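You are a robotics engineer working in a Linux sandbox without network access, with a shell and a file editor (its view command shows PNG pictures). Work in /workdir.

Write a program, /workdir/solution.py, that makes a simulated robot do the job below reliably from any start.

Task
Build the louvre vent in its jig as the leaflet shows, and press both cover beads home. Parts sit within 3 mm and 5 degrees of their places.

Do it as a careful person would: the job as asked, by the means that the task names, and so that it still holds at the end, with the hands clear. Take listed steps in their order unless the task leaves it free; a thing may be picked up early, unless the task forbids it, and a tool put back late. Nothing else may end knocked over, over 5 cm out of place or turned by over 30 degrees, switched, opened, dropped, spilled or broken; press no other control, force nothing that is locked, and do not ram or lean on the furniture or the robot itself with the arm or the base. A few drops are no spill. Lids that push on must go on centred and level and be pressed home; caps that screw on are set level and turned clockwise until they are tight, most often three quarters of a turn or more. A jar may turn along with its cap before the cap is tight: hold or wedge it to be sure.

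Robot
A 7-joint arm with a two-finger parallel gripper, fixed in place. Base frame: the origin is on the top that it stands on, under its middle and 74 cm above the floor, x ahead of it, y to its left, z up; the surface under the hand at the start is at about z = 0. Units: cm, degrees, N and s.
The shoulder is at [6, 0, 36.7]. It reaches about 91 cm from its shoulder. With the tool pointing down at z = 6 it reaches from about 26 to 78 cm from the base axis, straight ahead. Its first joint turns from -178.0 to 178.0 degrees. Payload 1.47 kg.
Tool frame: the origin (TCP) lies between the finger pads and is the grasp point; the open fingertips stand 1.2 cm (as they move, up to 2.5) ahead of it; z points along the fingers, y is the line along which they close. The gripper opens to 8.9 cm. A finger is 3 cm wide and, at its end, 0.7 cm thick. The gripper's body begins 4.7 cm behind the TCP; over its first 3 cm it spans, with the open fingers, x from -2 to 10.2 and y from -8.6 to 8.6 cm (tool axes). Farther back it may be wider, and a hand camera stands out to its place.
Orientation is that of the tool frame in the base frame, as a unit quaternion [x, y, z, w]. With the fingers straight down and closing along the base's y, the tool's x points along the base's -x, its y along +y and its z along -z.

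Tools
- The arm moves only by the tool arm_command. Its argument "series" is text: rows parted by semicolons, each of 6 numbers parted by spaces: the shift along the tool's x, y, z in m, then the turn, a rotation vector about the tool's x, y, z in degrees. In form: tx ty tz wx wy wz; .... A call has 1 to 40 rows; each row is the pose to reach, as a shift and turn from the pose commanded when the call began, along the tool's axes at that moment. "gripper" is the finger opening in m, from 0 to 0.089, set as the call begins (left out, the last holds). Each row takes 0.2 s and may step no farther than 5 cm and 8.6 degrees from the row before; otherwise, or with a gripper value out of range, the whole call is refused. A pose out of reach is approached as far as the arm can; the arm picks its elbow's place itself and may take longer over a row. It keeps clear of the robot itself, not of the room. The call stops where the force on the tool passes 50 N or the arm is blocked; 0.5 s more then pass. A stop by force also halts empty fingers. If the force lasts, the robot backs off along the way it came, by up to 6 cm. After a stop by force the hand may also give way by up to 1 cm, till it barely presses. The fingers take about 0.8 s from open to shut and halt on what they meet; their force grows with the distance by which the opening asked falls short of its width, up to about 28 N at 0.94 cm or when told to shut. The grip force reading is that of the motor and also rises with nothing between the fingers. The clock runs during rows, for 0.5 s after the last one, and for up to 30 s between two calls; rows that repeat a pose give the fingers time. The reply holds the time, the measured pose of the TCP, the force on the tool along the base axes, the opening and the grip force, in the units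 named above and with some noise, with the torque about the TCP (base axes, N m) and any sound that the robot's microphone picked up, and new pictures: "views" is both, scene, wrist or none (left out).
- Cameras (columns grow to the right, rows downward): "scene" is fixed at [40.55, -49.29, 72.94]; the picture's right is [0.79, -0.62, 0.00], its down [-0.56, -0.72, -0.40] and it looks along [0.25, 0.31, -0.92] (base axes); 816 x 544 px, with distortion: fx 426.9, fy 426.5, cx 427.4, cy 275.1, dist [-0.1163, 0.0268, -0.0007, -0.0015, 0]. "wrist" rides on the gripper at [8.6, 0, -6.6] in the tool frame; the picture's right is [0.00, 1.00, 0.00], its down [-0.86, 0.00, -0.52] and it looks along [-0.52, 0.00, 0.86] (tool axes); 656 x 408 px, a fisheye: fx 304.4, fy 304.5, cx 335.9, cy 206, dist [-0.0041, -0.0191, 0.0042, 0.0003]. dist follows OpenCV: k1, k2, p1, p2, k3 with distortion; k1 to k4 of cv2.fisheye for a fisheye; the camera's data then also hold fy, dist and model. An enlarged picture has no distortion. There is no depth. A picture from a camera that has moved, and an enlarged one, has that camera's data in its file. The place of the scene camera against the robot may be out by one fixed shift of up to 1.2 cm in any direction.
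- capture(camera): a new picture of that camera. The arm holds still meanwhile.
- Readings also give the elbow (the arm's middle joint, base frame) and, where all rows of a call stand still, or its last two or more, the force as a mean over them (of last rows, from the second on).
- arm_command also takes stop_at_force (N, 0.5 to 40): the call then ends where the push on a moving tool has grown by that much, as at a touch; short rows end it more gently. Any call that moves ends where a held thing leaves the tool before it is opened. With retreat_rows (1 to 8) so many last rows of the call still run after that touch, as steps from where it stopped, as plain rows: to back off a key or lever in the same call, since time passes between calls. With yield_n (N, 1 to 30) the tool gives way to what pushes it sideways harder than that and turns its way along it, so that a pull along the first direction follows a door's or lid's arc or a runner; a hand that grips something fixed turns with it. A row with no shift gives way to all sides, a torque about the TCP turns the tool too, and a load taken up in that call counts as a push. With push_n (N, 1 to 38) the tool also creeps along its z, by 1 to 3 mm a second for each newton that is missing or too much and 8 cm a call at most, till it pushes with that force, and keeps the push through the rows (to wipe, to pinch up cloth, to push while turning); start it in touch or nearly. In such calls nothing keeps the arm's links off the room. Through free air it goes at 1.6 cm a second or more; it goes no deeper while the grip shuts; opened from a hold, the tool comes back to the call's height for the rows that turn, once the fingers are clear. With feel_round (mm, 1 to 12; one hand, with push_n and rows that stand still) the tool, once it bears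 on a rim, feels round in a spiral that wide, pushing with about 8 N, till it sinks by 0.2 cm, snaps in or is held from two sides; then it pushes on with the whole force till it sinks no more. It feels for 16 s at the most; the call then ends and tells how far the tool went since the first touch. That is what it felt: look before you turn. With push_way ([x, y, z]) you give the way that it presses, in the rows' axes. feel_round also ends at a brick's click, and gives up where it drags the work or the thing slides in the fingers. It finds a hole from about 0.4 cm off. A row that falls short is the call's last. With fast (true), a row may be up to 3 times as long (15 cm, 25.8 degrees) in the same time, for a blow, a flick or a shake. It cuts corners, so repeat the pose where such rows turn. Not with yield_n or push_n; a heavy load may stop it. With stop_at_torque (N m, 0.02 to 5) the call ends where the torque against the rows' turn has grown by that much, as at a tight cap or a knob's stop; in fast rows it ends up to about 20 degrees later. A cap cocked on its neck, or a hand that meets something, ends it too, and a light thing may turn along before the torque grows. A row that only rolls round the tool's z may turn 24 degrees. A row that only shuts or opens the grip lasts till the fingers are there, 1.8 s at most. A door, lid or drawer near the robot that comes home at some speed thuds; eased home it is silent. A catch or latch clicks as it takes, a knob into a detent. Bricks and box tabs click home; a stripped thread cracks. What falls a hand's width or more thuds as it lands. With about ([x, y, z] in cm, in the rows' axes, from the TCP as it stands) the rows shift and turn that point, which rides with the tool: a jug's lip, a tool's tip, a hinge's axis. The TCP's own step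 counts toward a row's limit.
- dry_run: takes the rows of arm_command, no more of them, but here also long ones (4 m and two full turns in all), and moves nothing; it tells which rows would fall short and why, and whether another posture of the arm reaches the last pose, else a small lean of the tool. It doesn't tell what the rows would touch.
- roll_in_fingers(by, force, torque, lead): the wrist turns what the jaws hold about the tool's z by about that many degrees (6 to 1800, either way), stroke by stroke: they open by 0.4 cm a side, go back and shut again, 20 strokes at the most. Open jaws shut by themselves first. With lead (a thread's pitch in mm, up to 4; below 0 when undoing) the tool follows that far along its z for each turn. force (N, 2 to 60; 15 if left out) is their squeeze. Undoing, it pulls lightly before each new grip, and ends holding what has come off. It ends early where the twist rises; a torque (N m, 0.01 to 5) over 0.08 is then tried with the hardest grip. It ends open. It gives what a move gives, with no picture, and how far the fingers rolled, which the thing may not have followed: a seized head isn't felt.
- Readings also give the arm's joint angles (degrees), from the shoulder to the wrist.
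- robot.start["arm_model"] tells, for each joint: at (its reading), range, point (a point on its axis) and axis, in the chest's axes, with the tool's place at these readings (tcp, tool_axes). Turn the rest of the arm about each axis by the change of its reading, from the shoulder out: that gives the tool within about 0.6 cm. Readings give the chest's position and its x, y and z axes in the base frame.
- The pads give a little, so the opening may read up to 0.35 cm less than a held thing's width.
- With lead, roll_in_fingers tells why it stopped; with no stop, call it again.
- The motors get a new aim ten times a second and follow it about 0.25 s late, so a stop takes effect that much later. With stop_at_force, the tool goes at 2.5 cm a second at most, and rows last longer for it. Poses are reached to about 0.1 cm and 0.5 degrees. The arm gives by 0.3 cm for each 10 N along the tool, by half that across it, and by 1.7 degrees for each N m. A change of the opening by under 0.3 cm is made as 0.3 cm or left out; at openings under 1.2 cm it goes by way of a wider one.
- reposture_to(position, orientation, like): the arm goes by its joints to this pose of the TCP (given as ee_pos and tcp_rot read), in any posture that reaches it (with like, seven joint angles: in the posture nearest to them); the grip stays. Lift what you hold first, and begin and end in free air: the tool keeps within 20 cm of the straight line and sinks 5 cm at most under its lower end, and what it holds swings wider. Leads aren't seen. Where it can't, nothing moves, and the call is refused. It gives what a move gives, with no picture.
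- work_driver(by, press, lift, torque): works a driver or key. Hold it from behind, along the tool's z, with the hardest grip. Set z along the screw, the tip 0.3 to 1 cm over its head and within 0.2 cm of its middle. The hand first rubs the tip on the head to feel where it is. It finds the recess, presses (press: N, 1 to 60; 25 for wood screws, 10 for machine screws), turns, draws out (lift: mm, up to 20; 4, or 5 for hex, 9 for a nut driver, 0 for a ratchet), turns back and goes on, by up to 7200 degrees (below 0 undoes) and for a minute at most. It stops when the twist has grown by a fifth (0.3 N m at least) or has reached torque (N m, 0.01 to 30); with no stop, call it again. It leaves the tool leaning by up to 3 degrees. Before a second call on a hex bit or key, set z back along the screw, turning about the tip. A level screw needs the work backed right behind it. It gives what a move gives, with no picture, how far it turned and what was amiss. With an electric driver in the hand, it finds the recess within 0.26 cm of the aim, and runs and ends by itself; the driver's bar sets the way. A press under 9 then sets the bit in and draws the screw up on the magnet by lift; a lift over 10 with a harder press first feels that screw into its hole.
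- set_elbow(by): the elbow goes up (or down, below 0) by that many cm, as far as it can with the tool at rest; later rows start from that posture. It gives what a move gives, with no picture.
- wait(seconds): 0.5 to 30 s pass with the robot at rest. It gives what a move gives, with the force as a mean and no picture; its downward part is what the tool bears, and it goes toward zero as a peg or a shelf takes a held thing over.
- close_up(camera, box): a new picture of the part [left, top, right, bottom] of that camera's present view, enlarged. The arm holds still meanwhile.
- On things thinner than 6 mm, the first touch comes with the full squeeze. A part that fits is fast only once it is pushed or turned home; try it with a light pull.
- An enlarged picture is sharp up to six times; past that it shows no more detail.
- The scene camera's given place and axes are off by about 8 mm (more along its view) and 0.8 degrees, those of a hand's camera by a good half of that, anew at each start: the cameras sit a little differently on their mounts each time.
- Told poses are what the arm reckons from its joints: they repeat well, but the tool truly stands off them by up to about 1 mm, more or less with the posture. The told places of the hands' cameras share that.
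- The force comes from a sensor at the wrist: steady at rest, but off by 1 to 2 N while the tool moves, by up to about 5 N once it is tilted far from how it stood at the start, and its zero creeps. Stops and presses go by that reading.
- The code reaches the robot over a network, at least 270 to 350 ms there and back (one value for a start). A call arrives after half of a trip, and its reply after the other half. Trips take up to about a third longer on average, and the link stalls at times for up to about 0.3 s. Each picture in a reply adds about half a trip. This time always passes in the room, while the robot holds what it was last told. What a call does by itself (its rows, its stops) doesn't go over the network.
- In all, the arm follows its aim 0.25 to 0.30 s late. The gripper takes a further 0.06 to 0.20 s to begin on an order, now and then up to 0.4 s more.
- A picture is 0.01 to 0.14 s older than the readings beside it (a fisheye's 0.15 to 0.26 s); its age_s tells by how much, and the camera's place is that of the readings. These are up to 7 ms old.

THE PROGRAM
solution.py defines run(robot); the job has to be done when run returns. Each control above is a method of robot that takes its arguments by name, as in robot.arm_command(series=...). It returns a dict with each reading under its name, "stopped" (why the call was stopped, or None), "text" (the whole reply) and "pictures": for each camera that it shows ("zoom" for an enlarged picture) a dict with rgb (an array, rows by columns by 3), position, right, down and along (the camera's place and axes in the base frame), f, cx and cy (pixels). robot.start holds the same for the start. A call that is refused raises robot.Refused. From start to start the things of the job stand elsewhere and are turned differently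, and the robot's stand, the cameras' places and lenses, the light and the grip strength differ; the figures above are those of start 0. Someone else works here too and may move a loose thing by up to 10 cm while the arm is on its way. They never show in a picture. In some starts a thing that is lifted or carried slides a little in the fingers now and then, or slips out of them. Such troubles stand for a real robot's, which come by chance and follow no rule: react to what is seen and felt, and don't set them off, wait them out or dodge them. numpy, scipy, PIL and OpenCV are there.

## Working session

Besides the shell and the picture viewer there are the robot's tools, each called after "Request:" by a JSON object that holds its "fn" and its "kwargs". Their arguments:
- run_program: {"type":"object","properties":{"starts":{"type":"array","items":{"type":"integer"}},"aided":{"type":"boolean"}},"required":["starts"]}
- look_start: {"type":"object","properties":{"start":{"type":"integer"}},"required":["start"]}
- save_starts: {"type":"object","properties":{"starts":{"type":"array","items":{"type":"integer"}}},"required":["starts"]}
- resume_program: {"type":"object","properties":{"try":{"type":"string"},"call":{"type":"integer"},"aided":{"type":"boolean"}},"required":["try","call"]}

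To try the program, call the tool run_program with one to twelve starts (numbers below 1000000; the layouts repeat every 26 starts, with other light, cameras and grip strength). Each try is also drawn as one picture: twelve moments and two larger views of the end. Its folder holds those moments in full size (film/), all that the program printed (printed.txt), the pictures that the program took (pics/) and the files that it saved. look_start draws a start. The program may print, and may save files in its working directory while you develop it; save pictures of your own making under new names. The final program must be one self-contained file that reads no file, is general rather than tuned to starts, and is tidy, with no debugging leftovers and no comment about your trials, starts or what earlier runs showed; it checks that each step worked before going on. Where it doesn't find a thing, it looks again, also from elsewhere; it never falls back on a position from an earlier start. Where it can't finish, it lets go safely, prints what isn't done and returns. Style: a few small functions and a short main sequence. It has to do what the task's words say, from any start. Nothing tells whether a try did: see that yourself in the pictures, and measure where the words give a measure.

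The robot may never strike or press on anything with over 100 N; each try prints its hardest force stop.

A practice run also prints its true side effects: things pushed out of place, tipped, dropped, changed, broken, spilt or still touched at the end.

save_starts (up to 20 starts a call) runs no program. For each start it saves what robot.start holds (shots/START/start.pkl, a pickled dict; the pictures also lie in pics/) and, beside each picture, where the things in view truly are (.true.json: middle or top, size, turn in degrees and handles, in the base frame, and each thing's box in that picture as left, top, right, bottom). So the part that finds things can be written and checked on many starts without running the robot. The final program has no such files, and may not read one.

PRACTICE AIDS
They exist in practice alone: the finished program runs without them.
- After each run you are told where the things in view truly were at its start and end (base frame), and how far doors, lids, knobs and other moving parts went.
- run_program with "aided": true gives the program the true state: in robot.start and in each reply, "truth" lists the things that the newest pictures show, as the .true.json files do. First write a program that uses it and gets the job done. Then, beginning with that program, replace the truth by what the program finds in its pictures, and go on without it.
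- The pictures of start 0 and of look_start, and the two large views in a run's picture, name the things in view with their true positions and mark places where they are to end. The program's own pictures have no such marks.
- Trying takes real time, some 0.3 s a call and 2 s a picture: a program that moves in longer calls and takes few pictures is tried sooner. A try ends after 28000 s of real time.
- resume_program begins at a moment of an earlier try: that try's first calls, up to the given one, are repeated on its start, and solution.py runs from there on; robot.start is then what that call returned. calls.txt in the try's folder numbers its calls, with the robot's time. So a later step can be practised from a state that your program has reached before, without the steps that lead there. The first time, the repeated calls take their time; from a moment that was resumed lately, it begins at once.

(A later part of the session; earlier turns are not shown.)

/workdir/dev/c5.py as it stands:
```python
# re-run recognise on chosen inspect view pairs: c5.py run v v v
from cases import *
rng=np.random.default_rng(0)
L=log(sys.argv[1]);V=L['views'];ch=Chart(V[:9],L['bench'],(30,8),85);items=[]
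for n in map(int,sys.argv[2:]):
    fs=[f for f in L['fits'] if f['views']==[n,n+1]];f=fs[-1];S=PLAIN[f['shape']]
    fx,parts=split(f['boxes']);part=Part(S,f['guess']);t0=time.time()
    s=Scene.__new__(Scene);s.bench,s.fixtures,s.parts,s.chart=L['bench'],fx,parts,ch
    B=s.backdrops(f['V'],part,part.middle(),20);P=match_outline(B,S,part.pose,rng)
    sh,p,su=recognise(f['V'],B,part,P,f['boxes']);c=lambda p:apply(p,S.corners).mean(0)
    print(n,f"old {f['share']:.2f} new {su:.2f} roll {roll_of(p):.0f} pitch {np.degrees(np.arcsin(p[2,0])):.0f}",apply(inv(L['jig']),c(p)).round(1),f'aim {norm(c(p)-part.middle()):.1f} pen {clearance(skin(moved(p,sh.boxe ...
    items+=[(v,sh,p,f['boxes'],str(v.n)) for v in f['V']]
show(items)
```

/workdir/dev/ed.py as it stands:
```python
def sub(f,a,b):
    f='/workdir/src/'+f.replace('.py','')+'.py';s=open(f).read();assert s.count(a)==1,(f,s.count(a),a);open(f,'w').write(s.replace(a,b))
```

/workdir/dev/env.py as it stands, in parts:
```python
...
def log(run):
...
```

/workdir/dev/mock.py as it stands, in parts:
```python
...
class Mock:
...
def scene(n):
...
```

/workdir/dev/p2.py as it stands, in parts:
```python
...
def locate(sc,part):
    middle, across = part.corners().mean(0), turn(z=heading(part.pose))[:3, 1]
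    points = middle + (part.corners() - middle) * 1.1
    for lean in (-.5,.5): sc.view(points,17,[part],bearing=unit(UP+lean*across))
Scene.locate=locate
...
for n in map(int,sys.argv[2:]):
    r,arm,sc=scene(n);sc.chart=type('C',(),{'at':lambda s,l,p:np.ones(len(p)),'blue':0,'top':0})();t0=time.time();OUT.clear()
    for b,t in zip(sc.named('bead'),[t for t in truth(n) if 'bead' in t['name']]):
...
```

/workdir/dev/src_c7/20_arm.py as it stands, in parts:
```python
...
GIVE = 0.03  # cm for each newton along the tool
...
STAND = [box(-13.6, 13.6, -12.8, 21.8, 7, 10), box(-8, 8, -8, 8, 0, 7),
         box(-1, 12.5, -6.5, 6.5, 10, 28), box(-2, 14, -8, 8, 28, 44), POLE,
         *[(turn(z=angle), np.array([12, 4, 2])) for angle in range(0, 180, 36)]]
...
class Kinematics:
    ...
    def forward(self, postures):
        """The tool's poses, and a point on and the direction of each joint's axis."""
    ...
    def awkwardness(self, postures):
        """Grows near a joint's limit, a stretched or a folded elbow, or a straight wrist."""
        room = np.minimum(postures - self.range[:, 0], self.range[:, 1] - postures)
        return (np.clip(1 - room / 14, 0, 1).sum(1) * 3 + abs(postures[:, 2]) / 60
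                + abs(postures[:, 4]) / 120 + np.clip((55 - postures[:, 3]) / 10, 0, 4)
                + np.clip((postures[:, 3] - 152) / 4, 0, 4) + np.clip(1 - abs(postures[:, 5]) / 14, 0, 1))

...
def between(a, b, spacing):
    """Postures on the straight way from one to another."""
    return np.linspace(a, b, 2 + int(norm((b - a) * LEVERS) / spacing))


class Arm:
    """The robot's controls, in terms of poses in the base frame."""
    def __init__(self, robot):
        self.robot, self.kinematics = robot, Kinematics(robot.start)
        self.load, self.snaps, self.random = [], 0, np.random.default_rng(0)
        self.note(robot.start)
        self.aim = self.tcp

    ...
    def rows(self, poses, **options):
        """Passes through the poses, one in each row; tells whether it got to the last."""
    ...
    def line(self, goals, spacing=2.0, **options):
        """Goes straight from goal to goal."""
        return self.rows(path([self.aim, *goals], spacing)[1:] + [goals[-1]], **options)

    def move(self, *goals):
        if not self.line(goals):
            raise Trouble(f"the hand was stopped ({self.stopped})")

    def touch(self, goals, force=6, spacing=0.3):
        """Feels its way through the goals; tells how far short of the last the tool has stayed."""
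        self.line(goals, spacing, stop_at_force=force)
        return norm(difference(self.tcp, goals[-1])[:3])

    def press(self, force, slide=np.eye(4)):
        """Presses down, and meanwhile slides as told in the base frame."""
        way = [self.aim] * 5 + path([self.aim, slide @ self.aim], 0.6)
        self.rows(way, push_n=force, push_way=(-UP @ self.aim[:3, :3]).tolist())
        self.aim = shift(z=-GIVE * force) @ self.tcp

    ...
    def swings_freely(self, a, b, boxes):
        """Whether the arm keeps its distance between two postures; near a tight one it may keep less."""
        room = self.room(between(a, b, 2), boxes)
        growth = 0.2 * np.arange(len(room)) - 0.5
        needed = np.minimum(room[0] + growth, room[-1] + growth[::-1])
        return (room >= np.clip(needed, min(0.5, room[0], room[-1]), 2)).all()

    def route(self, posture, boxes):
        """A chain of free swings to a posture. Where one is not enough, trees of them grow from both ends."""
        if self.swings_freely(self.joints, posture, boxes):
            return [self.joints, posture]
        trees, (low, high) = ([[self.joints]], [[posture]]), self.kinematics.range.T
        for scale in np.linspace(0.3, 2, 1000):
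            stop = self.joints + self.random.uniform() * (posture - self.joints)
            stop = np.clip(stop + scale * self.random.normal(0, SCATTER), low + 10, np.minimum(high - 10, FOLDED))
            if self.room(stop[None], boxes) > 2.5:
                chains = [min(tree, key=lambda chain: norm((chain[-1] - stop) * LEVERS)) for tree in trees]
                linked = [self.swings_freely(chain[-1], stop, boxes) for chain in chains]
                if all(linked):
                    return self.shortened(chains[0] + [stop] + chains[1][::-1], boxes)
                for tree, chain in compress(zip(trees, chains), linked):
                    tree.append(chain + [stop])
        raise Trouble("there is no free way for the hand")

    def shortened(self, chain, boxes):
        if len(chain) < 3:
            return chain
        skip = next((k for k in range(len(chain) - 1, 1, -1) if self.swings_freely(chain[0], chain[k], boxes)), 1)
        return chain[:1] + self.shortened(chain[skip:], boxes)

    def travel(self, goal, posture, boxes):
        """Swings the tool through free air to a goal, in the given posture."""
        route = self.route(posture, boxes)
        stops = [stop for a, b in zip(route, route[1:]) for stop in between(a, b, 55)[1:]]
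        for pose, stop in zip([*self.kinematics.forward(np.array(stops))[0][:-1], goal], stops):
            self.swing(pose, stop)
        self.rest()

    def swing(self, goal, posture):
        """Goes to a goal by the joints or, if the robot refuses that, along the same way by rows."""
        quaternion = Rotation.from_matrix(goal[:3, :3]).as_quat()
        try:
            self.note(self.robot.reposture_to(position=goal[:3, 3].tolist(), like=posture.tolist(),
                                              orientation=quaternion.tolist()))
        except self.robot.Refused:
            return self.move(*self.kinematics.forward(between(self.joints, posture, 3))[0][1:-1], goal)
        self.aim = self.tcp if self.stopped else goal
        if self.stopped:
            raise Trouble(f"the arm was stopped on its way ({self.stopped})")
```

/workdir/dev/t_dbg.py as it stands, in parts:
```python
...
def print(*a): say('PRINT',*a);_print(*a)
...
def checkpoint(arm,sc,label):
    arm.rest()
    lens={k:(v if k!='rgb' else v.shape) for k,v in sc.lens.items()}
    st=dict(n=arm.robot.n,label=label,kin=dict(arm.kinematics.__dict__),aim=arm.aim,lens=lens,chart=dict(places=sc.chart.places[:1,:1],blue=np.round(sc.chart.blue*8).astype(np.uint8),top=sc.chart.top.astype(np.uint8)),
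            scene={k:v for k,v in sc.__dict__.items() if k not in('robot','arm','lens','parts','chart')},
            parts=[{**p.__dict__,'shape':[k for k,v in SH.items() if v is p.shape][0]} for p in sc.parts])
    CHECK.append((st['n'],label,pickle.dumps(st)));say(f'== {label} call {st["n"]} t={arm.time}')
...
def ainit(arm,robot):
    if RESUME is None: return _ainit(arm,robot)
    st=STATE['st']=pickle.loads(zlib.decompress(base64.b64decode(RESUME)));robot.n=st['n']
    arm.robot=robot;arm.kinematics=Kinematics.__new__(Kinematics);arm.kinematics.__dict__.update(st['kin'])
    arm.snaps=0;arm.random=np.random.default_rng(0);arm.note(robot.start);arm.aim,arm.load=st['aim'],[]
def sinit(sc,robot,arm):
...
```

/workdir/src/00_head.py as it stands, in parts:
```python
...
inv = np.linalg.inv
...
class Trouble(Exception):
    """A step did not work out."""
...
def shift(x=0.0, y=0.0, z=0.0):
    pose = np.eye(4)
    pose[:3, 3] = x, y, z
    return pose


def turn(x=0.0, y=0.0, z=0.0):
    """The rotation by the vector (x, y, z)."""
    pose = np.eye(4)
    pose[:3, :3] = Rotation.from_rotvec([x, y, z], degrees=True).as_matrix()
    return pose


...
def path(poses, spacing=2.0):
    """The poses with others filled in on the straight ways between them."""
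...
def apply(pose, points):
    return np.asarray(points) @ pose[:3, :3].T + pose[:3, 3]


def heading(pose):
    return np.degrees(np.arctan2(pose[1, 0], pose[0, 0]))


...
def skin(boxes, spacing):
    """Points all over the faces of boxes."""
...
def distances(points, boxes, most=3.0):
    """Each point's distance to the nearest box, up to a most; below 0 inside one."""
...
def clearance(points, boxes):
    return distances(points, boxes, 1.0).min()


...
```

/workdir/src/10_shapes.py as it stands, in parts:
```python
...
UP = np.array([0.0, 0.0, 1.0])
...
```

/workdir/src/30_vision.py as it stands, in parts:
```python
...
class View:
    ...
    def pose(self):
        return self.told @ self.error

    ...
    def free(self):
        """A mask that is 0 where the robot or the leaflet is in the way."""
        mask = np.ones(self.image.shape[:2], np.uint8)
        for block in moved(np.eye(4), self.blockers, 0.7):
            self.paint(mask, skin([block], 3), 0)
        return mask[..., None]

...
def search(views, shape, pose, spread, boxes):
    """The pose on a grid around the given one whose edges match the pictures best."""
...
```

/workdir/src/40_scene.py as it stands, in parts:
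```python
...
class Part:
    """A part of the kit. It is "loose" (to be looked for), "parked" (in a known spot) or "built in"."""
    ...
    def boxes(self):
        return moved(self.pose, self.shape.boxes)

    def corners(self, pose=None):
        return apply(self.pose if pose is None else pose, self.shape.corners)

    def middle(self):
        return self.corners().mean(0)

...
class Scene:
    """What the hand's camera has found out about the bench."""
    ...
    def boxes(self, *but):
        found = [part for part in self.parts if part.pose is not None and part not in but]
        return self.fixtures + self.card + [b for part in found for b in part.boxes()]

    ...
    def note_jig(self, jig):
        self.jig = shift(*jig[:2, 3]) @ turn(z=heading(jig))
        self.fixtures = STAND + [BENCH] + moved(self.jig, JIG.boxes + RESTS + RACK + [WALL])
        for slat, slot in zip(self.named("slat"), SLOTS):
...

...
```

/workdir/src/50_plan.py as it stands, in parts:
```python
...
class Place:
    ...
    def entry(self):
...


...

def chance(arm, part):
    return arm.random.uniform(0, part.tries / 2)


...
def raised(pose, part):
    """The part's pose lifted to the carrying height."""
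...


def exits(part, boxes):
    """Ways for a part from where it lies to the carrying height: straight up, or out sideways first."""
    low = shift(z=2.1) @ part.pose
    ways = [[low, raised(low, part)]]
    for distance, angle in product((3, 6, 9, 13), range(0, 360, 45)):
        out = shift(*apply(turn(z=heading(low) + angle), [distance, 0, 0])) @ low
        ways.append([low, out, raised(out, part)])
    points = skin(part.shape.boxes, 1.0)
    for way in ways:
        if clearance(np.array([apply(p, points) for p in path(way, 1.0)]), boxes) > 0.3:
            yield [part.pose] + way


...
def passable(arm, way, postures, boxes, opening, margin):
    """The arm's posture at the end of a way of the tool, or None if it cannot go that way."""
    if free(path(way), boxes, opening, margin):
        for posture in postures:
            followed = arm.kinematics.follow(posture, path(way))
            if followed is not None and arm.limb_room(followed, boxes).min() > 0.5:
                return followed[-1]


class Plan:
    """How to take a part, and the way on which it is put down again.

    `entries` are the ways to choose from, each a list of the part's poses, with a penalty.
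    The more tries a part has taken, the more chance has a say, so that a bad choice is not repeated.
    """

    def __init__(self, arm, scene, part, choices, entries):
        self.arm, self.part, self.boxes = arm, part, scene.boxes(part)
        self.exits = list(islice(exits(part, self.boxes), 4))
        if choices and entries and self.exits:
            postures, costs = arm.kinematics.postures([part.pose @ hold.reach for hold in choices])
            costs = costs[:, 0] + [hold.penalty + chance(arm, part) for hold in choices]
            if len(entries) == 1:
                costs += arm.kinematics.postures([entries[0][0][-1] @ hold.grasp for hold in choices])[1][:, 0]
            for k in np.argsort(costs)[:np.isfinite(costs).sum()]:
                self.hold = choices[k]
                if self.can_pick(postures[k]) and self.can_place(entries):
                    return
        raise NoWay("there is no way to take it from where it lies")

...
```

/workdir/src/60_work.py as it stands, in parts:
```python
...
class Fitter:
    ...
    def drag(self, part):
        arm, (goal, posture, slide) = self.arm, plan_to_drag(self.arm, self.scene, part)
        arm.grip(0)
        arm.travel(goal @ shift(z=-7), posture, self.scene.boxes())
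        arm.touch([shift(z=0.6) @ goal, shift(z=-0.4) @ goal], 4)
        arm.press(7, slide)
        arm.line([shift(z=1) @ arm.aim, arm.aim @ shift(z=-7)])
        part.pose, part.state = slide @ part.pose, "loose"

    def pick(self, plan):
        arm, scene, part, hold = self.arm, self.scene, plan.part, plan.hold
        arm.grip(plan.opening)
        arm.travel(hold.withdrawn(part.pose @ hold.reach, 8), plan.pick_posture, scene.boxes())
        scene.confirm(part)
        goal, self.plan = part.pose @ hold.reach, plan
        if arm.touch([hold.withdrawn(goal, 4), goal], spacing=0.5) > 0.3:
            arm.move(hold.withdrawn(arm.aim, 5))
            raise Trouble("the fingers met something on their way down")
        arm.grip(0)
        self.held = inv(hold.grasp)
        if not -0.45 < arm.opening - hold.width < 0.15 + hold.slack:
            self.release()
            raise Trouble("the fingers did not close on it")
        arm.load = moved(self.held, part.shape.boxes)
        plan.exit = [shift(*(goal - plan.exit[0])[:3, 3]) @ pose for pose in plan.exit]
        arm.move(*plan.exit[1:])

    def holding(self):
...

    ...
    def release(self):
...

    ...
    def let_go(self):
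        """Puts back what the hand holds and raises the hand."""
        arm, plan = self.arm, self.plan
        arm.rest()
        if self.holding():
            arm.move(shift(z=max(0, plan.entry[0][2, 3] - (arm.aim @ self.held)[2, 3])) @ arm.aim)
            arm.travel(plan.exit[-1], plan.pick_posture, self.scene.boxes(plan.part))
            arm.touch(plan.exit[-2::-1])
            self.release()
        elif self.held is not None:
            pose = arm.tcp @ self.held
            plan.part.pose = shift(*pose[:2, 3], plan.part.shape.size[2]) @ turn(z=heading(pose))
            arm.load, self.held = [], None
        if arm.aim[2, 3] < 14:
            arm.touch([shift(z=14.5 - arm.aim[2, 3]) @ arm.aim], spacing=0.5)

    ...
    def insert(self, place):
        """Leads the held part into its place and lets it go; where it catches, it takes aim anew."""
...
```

```bash
cd /workdir/dev && python3 - <<'E'
from ed import sub
sub('50_plan','''    """Ways for a part from where it lies to the carrying height: straight up, or out sideways first."""
    low = shift(z=2.1) @ part.pose
    ways = [[low, raised(low, part)]]
    for distance, angle in product((3, 6, 9, 13), range(0, 360, 45)):
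        out = shift(*apply(turn(z=heading(low) + angle), [distance, 0, 0])) @ low
        ways.append([low, out, raised(out, part)])
    points = skin(part.shape.boxes, 1.0)
    for way in ways:
        if clearance(np.array([apply(p, points) for p in path(way, 1.0)]), boxes) > 0.3:
            yield [part.pose] + way
''','''    """Ways for a part from where it lies to the carrying height.

    It comes free straight up or, if it is wedged, along one of its own axes; then it may have to go out sideways.
    """
    points = skin(part.shape.boxes, 0.5)

    def room(way):
        return clearance(np.array([apply(pose, points) for pose in path(way, 0.7)]), boxes)

    axes = [axis for axis in (*part.pose[:3, :3].T, *-part.pose[:3, :3].T) if 0.15 < axis[2] < 0.98]
    for first in [2.1 * UP] + [distance * axis for distance in (2.1, 4) for axis in axes]:
        low = shift(*first) @ part.pose
        if room([part.pose, low]) > min(0, room([part.pose])) - 0.15 and room([low]) > 0.3:
            for distance, angle in [(0, 0), *product((3, 6, 9, 13), range(0, 360, 45))]:
                out = shift(*apply(turn(z=heading(low) + angle), [distance, 0, 0])) @ low
                if room([low, out, raised(out, part)]) > 0.3:
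                    yield [part.pose, low, out, raised(out, part)]
                    if not distance:
                        break
''')
sub('50_plan','''def chance(arm, part):
    return arm.random.uniform(0, part.tries / 2)
''','''def chance(arm, part, most=5):
    """The more tries a part has taken, the more chance has a say, so that a bad choice is not repeated."""
    return arm.random.uniform(0, min(most, part.tries / 2))
''')
sub('50_plan','''    The more tries a part has taken, the more chance has a say, so that a bad choice is not repeated.
    """
''','''    """
''')
sub('50_plan','hold.penalty + chance(arm, part) for hold','hold.penalty + chance(arm, part, 1.5) for hold')
sub('50_plan','''    if free(path(way), boxes, opening, margin):
''','''    if free(path(way), boxes, opening, margin) and free(path(way), STAND[:4], opening, 0.99):
''')
sub('60_work','''        arm.touch([shift(z=0.6) @ goal, shift(z=-0.4) @ goal], 4)
        arm.press(7, slide)
        arm.line([shift(z=1) @ arm.aim, arm.aim @ shift(z=-7)])
        part.pose, part.state = slide @ part.pose, "loose"
''','''        arm.touch([shift(z=0.6) @ goal, shift(z=-0.4) @ goal], 4)
        start = shift(z=-GIVE * 7) @ arm.aim
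        arm.move(start)
        arm.touch([slide @ start], 12, 0.5)
        part.pose, part.state = arm.aim @ inv(start) @ part.pose, "loose"
        arm.line([shift(z=1) @ arm.aim, arm.aim @ shift(z=-7)])
''')
sub('20_arm','''    def press(self, force, slide=np.eye(4)):
        """Presses down, and meanwhile slides as told in the base frame."""
        way = [self.aim] * 5 + path([self.aim, slide @ self.aim], 0.6)
        self.rows(way, push_n=force, push_way=(-UP @ self.aim[:3, :3]).tolist())
''','''    def press(self, force):
        self.rows([self.aim] * 7, push_n=force, push_way=(-UP @ self.aim[:3, :3]).tolist())
''')
sub('60_work','''        arm.move(*plan.exit[1:])
''','''        if arm.touch([plan.exit[1]], 15, 0.5) > 0.5 and self.holding():
            arm.touch([goal])
            self.release()
            raise Trouble("it does not come free")
        arm.move(*plan.exit[2:])
''')
sub('60_work','''        if self.holding():
            arm.move(shift(z=max(0, plan.entry[0][2, 3] - (arm.aim @ self.held)[2, 3])) @ arm.aim)
            arm.travel(plan.exit[-1], plan.pick_posture, self.scene.boxes(plan.part))
            arm.touch(plan.exit[-2::-1])
            self.release()
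''','''        if self.holding():
            try:
                arm.move(shift(z=max(0, plan.entry[0][2, 3] - (arm.aim @ self.held)[2, 3])) @ arm.aim)
                arm.travel(plan.exit[-1], plan.pick_posture, self.scene.boxes(plan.part))
                arm.touch(plan.exit[-2::-1])
            except Trouble:
                arm.touch([shift(z=-plan.part.corners(arm.aim @ self.held)[:, 2].min()) @ arm.aim])
            self.release()
''')
sub('60_work','''        """Puts back what the hand holds and raises the hand."""''','''        """Puts back what the hand holds, or else sets it down on the spot, and raises the hand."""''')
sub('20_arm','''        if self.swings_freely(self.joints, posture, boxes):
            return [self.joints, posture]
''','''        if not self.balked and self.swings_freely(self.joints, posture, boxes):
            return [self.joints, posture]
''')
sub('20_arm','''                    return self.shortened(chains[0] + [stop] + chains[1][::-1], boxes)
''','''                    chain = chains[0] + [stop] + chains[1][::-1]
                    return chain if self.balked else self.shortened(chain, boxes)
''')
sub('20_arm','''        """A chain of free swings to a posture. Where one is not enough, trees of them grow from both ends."""
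''','''        """A chain of free swings to a posture.

        Where one is not enough, or the robot has balked at the last way, trees of them grow from both ends.
        """
''')
sub('20_arm','''        self.load, self.snaps, self.random = [], 0, np.random.default_rng(0)
''','''        self.load, self.snaps, self.balked, self.random = [], 0, False, np.random.default_rng(0)
''')
sub('20_arm','''        except self.robot.Refused:
            return self.move(*self.kinematics.forward(between(self.joints, posture, 3))[0][1:-1], goal)
        self.aim = self.tcp if self.stopped else goal
        if self.stopped:
''','''            self.aim, self.balked = self.tcp if self.stopped else goal, False
        except self.robot.Refused:
            self.balked = not self.line([*self.kinematics.forward(between(self.joints, posture, 3))[0][1:-1], goal])
        if self.stopped:
''')
E
sed -i "s/,chart=dict(places=sc.chart.places\[:1,:1\],blue=np.round(sc.chart.blue\*8).astype(np.uint8),top=sc.chart.top.astype(np.uint8)),/,/; /sc.chart=Chart.__new__/d; s/arm.snaps=0;/arm.snaps=0;arm.balked=False;/" t_dbg.py
sed -i "s/sc.chart=type('C',(),{'at':lambda s,l,p:np.ones(len(p)),'blue':0,'top':0})();//" p2.py
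sed -i "s/sc.chart=Chart(L\['views'\]\[:9\],L\['bench'\],(30,8),85);//" p4.py
sed -i "s/s.bench,s.fixtures,s.parts,s.chart=L\['bench'\],fx,parts,ch/s.bench,s.fixtures,s.parts,s.jig=L['bench'],fx,parts,L['jig']/; s/ch=Chart(V\[:9\],L\['bench'\],(30,8),85);//" c5.py c1.py
sed -i "s/bearing=unit(UP+lean\*across)/bearing=UP+lean*across/" p2.py
cat > p4.py <<'E'
# plans for a logged situation: p4.py run fit#  (part pose from that fit, scene from its boxes)
from cases import *
from mock import Mock
import re
L=log(sys.argv[1]);n=int(re.search(r'start(\d+)',sys.argv[1]).group(1))%26
for k in map(int,sys.argv[2:]):
    f=L['fits'][k];r=Mock(n);arm=Arm(r);sc=Scene(r,arm);sc.note_jig(L['jig']);sc.card=L['card'];J=inv(sc.jig)
    part=Part(f['S'],f['pose']);sc.boxes=lambda *but:f['boxes']+([] if but else part.boxes());t0=time.time()
    ex=list(islice(exits(part,f['boxes']),4));print(k,part.name,apply(J,part.middle()).round(1),'exits',[(J[:3,:3]@(e[1]-e[0])[:3,3]).round(1).tolist() for e in ex],f'{time.time()-t0:.1f}s')
    for pl in (plan_to_perch,plan_to_stand,plan_to_drag):
        t0=time.time()
        try:
            p=pl(arm,sc,part)
            print('  ',pl.__name__,'ok',(apply(J,p[0][:3,3]).round(1),p[0][2,2].round(2),(J[:3,:3]@p[2][:3,3]).round(1)) if pl is plan_to_drag else f'pen {p.hold.penalty:.1f} awk {arm.kinematics.awkwardness(np.array([p.pick_posture,p.place_posture])).round(1)}',f'{time.time()-t0:.0f}s')
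        except NoWay as e: print('  ',pl.__name__,'no',f'{time.time()-t0:.0f}s')
E
grep -o "recognised#[0-9]* slat v\[9[368]," ../runs/023_start52/log.txt
python3 p4.py 023_start52 $(grep -o "recognised#[0-9]* slat v\[9[368]," ../runs/023_start52/log.txt | cut -d# -f2 | cut -d' ' -f1); python3 p4.py 023_start12 561;  python3 p4.py 023_start61 69 75; python3 p4.py 023_start10 85 113 141 155 184
```

```text
recognised#224 slat v[93,
recognised#237 slat v[96,
recognised#243 slat v[98,
224 slat [10.6  2.1  5.7] exits [[2.4, -1.2, 3.0], [-3.1, 0.0, 2.5]] 0.0s
   plan_to_perch ok pen 0.0 awk [0.4 0. ] 1s
   plan_to_stand no 1s
   plan_to_drag ok (array([10.4,  2.1,  8.3]), np.float64(-1.0), array([-7.8,  1.6,  0. ])) 0s
237 slat [10.6  2.1  5.6] exits [[-1.6, 0.0, 1.3], [2.4, -1.2, 3.0], [-3.1, 0.0, 2.5]] 0.0s
   plan_to_perch ok pen 0.4 awk [0.3 0.1] 1s
   plan_to_stand no 1s
   plan_to_drag ok (array([10.4,  2.1,  8.2]), np.float64(-1.0), array([-3.9,  0.8,  0. ])) 0s
243 slat [10.2  1.9  5. ] exits [[-3.1, 0.0, 2.5]] 0.2s
   plan_to_perch ok pen 0.5 awk [0.4 0. ] 1s
   plan_to_stand no 1s
   plan_to_drag ok (array([9.9, 1.9, 7.6]), np.float64(-1.0), array([-7.8, -1.7,  0. ])) 0s
561 bead [-30.2  21.9   1.1] exits [] 0.0s
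   plan_to_perch no 0s
   plan_to_stand no 0s
   plan_to_drag ok (array([-30.2,  21.9,   5.1]), np.float64(-0.87), array([ -2.4, -12.8,   0. ])) 9s
69 end [17.3 -4.   1. ] exits [[0.0, 0.0, 2.1]] 0.0s
   plan_to_perch no 0s
   plan_to_stand no 2s
   plan_to_drag ok (array([16.9, -4.7,  4.6]), np.float64(-0.97), array([ 0.1, -4. ,  0. ])) 1s
75 end [17.4 -8.   1. ] exits [[0.0, 0.0, 2.1]] 0.0s
   plan_to_perch no 0s
   plan_to_stand no 2s
   plan_to_drag ok (array([16.9, -3.6,  4.6]), np.float64(-0.97), array([ 0.2, -8. ,  0. ])) 0s
85 side [-24.3  -0.7   1.2] exits [] 0.0s
   plan_to_perch no 0s
   plan_to_stand no 0s
   plan_to_drag ok (array([-23.9,  -1.5,   5.1]), np.float64(-0.97), array([-8. ,  0.7,  0. ])) 0s
113 side [-26.3  -0.4   1.1] exits [] 0.0s
   plan_to_perch no 0s
   plan_to_stand no 0s
   plan_to_drag ok (array([-25.5,  -0.4,   5. ]), np.float64(-0.97), array([-7.9,  1.5,  0. ])) 0s
141 side [-26.7  -0.3   1.2] exits [] 0.0s
   plan_to_perch no 0s
   plan_to_stand no 0s
   plan_to_drag ok (array([-25.9,  -0.3,   5. ]), np.float64(-0.97), array([ -1.8, -12.9,   0. ])) 1s
155 side [-34.5 -10.3   1.2] exits [] 0.0s
   plan_to_perch no 0s
   plan_to_stand no 0s
   plan_to_drag ok (array([-33.8, -10.7,   5. ]), np.float64(-0.97), array([ -8. , -10.2,   0. ])) 0s
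184 side [-42.3 -20.7   1.1] exits [] 0.0s
   plan_to_perch no 0s
   plan_to_stand no 0s
   plan_to_drag ok (array([-42.4, -20.6,   4.7]), np.float64(-1.0), array([-1.7, -7.8,  0. ])) 0s
```

```bash
cd /workdir/dev && cat > /tmp/d4.py <<'E'
import sys;sys.path.insert(0,'/workdir/dev')
from cases import *
L=log('023_start10')
for k in (85,155,184):
    f=L['fits'][k];part=Part(f['S'],f['pose']);pts=apply(part.pose,skin(part.shape.boxes,.5))
    for dz in (0,.7,2.1,6):
        d=[(round(float(distances(pts+dz*UP,[b]).min()),2),j) for j,b in enumerate(f['boxes'])];print(k,dz,sorted(d)[:3],len(f['boxes']))
    j=sorted(d)[0][1];print(apply(inv(L['jig']),f['boxes'][j][0][:3,3]),f['boxes'][j][1])
E
python3 /tmp/d4.py
```

```text
85 0 [(-0.42, 42), (-0.03, 10), (0.34, 11)] 49
85 0.7 [(-0.38, 42), (0.34, 15), (0.34, 16)] 49
85 2.1 [(0.04, 42), (0.87, 15), (0.87, 16)] 49
85 6 [(3.0, 0), (3.0, 1), (3.0, 2)] 49
[ -7.03 -29.97   8.5 ] [13.6 17.3  1.5]
155 0 [(-0.45, 42), (0.02, 10), (0.18, 21)] 49
155 0.7 [(-0.28, 42), (0.19, 21), (0.72, 10)] 49
155 2.1 [(0.19, 42), (1.08, 21), (2.12, 10)] 49
155 6 [(3.0, 0), (3.0, 1), (3.0, 2)] 49
[ -7.03 -29.97   8.5 ] [13.6 17.3  1.5]
184 0 [(-0.02, 10), (0.26, 42), (3.0, 0)] 49
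184 0.7 [(0.24, 42), (0.68, 10), (3.0, 0)] 49
184 2.1 [(0.3, 42), (2.08, 10), (3.0, 0)] 49
184 6 [(3.0, 0), (3.0, 1), (3.0, 2)] 49
[ -7.03 -29.97   8.5 ] [13.6 17.3  1.5]
```

```bash
cd /workdir && ls && wc -l src/*.py && cat build.sh && cat src/00_head.py src/10_shapes.py
```

```text
build.sh
dev
pics
runs
shots
solution.py
src
start0
  127 src/00_head.py
  131 src/10_shapes.py
  252 src/20_arm.py
  291 src/30_vision.py
  274 src/40_scene.py
  308 src/50_plan.py
  258 src/60_work.py
   33 src/70_main.py
 1674 total
#!/bin/bash
cd /workdir; cat src/*.py "$@" > solution.py; python3 -c "import ast;ast.parse(open('solution.py').read())"
"""Builds the louvre vent in its jig: two sides, two ends, six slats, two cover beads.

Lengths are in cm, angles in degrees, poses are 4x4 matrices. The jig's frame has x to the
right (toward the slat rack), y away from the robot and z up. A part's frame lies in the
middle of its top face, with x along it and y across it.
"""
from contextlib import suppress
from functools import cache
from itertools import compress, islice, product

import cv2
import numpy as np
from scipy.optimize import least_squares
from scipy.spatial.transform import Rotation

inv = np.linalg.inv
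norm = np.linalg.norm


class Trouble(Exception):
    """A step did not work out."""


class NoWay(Trouble):
    """A part cannot be found, or cannot be reached in the way that is needed."""


# ---------------------------------------------------------------- frames

def shift(x=0.0, y=0.0, z=0.0):
    pose = np.eye(4)
    pose[:3, 3] = x, y, z
    return pose


def turn(x=0.0, y=0.0, z=0.0):
    """The rotation by the vector (x, y, z)."""
    pose = np.eye(4)
    pose[:3, :3] = Rotation.from_rotvec([x, y, z], degrees=True).as_matrix()
    return pose


def offset(six):
    return shift(*six[:3]) @ turn(*six[3:])


def difference(a, b):
    """The shift and rotation vector that lead from pose a to pose b, in a's axes."""
    d = inv(a) @ b
    return np.r_[d[:3, 3], Rotation.from_matrix(d[:3, :3]).as_rotvec(degrees=True)]


def path(poses, spacing=2.0):
    """The poses with others filled in on the straight ways between them."""
    filled = [poses[0]]
    for a, b in zip(poses, poses[1:]):
        d = difference(a, b)
        n = int(max(1, np.ceil(norm(d[:3]) / spacing), np.ceil(norm(d[3:]) / 8)))
        filled += [a @ offset(d * k / n) for k in range(1, n + 1)]
    return filled


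def apply(pose, points):
    return np.asarray(points) @ pose[:3, :3].T + pose[:3, 3]


def heading(pose):
    return np.degrees(np.arctan2(pose[1, 0], pose[0, 0]))


# ---------------------------------------------------------------- boxes

def box(x0, x1, y0, y1, z0, z1):
    """A box as the pose of its middle and its half sizes."""
    low, high = np.array([x0, y0, z0]), np.array([x1, y1, z1])
    return shift(*(low + high) / 2), abs(high - low) / 2


def moved(pose, boxes, grow=0.0):
    return [(pose @ middle, half + grow) for middle, half in boxes]


def skin(boxes, spacing):
    """Points all over the faces of boxes."""
    points = []
    for middle, half in boxes:
        axes = [np.linspace(-1, 1, 1 + int(np.ceil(2 * h / spacing))) for h in half]
        grid = np.stack(np.meshgrid(*axes), -1).reshape(-1, 3)
        points.append(apply(middle, grid[abs(grid).max(1) == 1] * half))
    return np.vstack(points)


def distances(points, boxes, most=3.0):
    """Each point's distance to the nearest box, up to a most; below 0 inside one."""
    flat = points.reshape(-1, 3)
    low, high, least = flat.min(0), flat.max(0), np.full(len(flat), most)
    for middle, half in boxes:
        span = abs(middle[:3, :3]) @ half
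        if np.maximum(low - middle[:3, 3] - span, middle[:3, 3] - span - high).max() < most:
            out = abs(middle[:3, :3].T @ (flat - middle[:3, 3]).T) - half[:, None]
            least = np.minimum(least, norm(np.maximum(out, 0), axis=0) + np.minimum(out.max(0), 0))
    return least.reshape(points.shape[:-1])


def clearance(points, boxes):
    return distances(points, boxes, 1.0).min()


def passage(eye, rays, middles, half):
    """Where rays (columns) from the eye enter and leave a box, or each of many, in multiples of their length."""
    axes = np.swapaxes(middles[..., :3, :3], -1, -2)
    pace = 1 / (axes @ rays + 1e-9)
    nearest, spread = axes @ (middles[..., :3, 3:] - eye[:, None]) * pace, half[:, None] * abs(pace)
    return (nearest - spread).max(-2), (nearest + spread).min(-2)


def free_run(eye, rays, boxes):
    """How far each of the rays goes till it meets one of the boxes."""
    run = np.full(rays.shape[1], 1e3)
    for middle, half in boxes:
        enter, leave = passage(eye, rays, middle, half)
        run = np.where((0 < enter) & (enter < leave), np.minimum(run, enter), run)
    return run


def hidden(eye, points, boxes):
    return free_run(eye, (points - eye).T, boxes) < 1


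# ---------------------------------------------------------------- the kit's shapes

UP = np.array([0.0, 0.0, 1.0])
LEAN = 40
SEATS = 3.1 * np.arange(2.5, -3, -1)
SOCKET, PEG, FLOOR = 11.2, 4.65, 0.75


def unit(vectors):
    return vectors / norm(vectors, axis=-1, keepdims=True)


def level(corners, z):
    return np.array([[x, y, z] for x, y in corners])


def rectangle(x, y, z):
    return level([(x, y), (-x, y), (-x, -y), (x, -y)], z)


def circle(x, y, z, radius):
    angles = np.radians(np.arange(0, 360, 22.5))
    return level(zip(x + radius * np.cos(angles), y + radius * np.sin(angles)), z)


def mark(corners, face=UP):
    """A line on a face, as edges: their two ends and the normals of the two faces there."""
    return [(a, b, face, face) for a, b in zip(corners, corners[1:])]


def loft(*rings):
    """The edges of a body, from its counter-clockwise sections, top first."""
    walls = [unit(np.cross(low - high, np.roll(high, -1, 0) - high))
             for high, low in zip(rings, rings[1:])]
    faces, edges = [0 * rings[0] + UP, *walls, 0 * rings[0] - UP], []
    for ring, above, below in zip(rings, faces, faces[1:]):
        edges += zip(ring, np.roll(ring, -1, 0), above, below)
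    for high, low, wall in zip(rings, rings[1:], walls):
        edges += zip(high, low, np.roll(wall, 1, 0), wall)
    return edges


def prism(corners, top, bottom):
    return loft(level(corners, top), level(corners, bottom))


def bevelled(x, y, height, bevel):
    return loft(rectangle(x - bevel, y - bevel, 0), rectangle(x, y, -bevel),
                rectangle(x, y, bevel - height), rectangle(x - bevel, y - bevel, -height))


def rim(x, y, z, radius):
    ring = circle(x, y, z, radius)
    return mark([*ring, ring[0]])


class Shape:
    """A thing's edges, sampled for fitting to pictures, and boxes that it fills."""

    def __init__(self, name, tint, size, edges, boxes, spacing=0.06, gaps=()):
        self.name, self.tint, self.size, self.boxes = name, tint, np.array(size), boxes
        samples = []
        for a, b, *faces in edges:
            count = max(2, int(norm(np.subtract(b, a)) / spacing))
            step = np.subtract(b, a) / count
            samples += [[a + k * step, step, *faces] for k in range(1, count)]
        self.corners = np.array(list(product((-0.5, 0.5), (-0.5, 0.5), (-1, 0)))) * self.size
        self.samples = np.array([sample for sample in samples if not gaps or clearance(sample[0], gaps) > 0])


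def side_shape(hand):
    """A side whose slats lean toward +x and whose grooves open toward hand * y."""
    socket = np.array([(0.495, 1.1), (0.675, 0.35), (-0.675, 0.35), (-0.495, 1.1)])
    edges = prism([(12.7, 1.1), *socket + (SOCKET, 0), *socket - (SOCKET, 0), (-12.7, 1.1),
                   (-12.7, -1.1), (12.7, -1.1)], 0, -4)
    edges += rim(PEG, 0, 0, 0.322) + rim(-PEG, 0, 0, 0.322)
    slope = np.tan(np.radians(LEAN))
    for x in SEATS:
        edges += mark(level([(x + 0.99, 1.1), (x + 0.99, 0.45), (x + 1.9, 0.45)], 0))
        for wall in (x + 1.11, x + 1.96):
            edges += mark([(wall - z * slope, 1.1, -z) for z in (0.4, 3)], (0, 1, 0))
    mouths = [box(x + 0.95, x + 2.1, 1, 1.2, -0.1, 0.1) for x in SEATS]
    cores = [(-12.7, 12.7, -1.1, 0.35), (-10.5, 10.5, 0.35, 1.1), (11.9, 12.7, 0.35, 1.1),
             (-12.7, -11.9, 0.35, 1.1)]
    shape = Shape("side", "wood", (25.4, 2.2, 4), edges,
                  [box(a, b, hand * c, hand * d, -4, 0) for a, b, c, d in cores], gaps=mouths)
    shape.samples[..., 1] *= hand
    return shape


def end_shape():
    half = np.array([(5.98, -0.9), (5.98, -0.45), (6.7, -0.64), (6.7, 0.64), (5.98, 0.45), (5.98, 0.9)])
    return Shape("end", "wood", (13.4, 1.8, 4), prism([*half, *-half], 0, -4),
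                 [box(-5.98, 5.98, -0.9, 0.9, -4, 0), box(-6.7, 6.7, -0.5, 0.5, -4, 0)])


def jig_shape():
    wall = np.array([(8, -10.4), (15, -10.4), (15, 10.4), (8, 10.4), (8, 8.23), (12.76, 8.23),
                     (12.76, -8.23), (8, -8.23)])
    edges = prism(wall, 1.62, FLOOR) + prism(-wall, 1.62, FLOOR)
    edges += loft(rectangle(15, 10.4, FLOOR), rectangle(15, 10.4, 0.05))
    edges += loft(rectangle(10.08, 5.92, 1.15), rectangle(10.08, 5.92, FLOOR))
    boxes, seams = [box(-15, 15, -10.4, 10.4, 0, FLOOR), box(-10.08, 10.08, -5.92, 5.92, 0, 1.15)], []
    for x, y in product((-1, 1), (-1, 1)):
        edges += rim(13.91 * x, 9.31 * y, 1.7, 0.335)
        boxes += [box(12.76 * x, 15 * x, 0, 10.4 * y, 0, 1.62), box(8 * x, 15 * x, 8.23 * y, 10.4 * y, 0, 1.62)]
        seams += [box(14.9 * x, 16 * x, 0, 11 * y, 0.6, 0.9), box(8 * x, 16 * x, 10.3 * y, 11 * y, 0.6, 0.9)]
    return Shape("jig", "grey", (30, 20.8, 0), edges, boxes, 0.12, seams)


SIDES = {hand: side_shape(hand) for hand in (-1, 1)}
PLAIN_SIDE = Shape("side", "wood", (25.4, 2.2, 4), loft(rectangle(12.7, 1.1, 0), rectangle(12.7, 1.1, -4)),
                   [box(-12.7, 12.7, -1.1, 1.1, -4, 0)])
END, JIG = end_shape(), jig_shape()
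BEAD = Shape("bead", "bead", (25.4, 2.2, 1), bevelled(12.7, 1.1, 1, 0.1),
             [box(-12.6, 12.6, -1.03, 1.03, -0.95, -0.05)])
PEG_TIPS = np.array([(-PEG, 0, -1.7), (PEG, 0, -1.7)])
SLAT = Shape("slat", "slat", (13.2, 0.6, 4), bevelled(6.6, 0.3, 4, 0.13),
             [box(-6.5, 6.5, -0.22, 0.22, -3.92, -0.08)])
LEAFLET = Shape("leaflet", "other", (42, 19.3, 26.5), loft(rectangle(21, 0.15, 26.5), rectangle(21, 9.65, 0)),
                [(shift(y=9.65 * s) @ turn(x=20 * s) @ shift(y=-1.5 * s, z=14.1), np.array([21, 1.5, 14]))
                 for s in (-1, 1)], 0.5)

# What is screwed to the bench beside the jig, the wall behind it and the space over its top, in the jig's frame.
SLOTS = [shift(21.8 + 3.5 * k, 5, 0.5) @ turn(z=90) for k in range(6)]
RACK = [box(max(19.2, 18.7 + 3.5 * k), min(41.9, 21.4 + 3.5 * k), -3.2, 13.2, 0, 1.7) for k in range(7)]
RESTS = [box(-40.6, -32.4, y - 0.8, y + 0.8, 0, 1.1) for y in (-3.5, 13.5)]
WALL = box(-150, 150, 33.5, 60, 0, 150)
OVER_BENCH = box(-61.5, 61.5, -44.5, 35.5, -30, 30)
```

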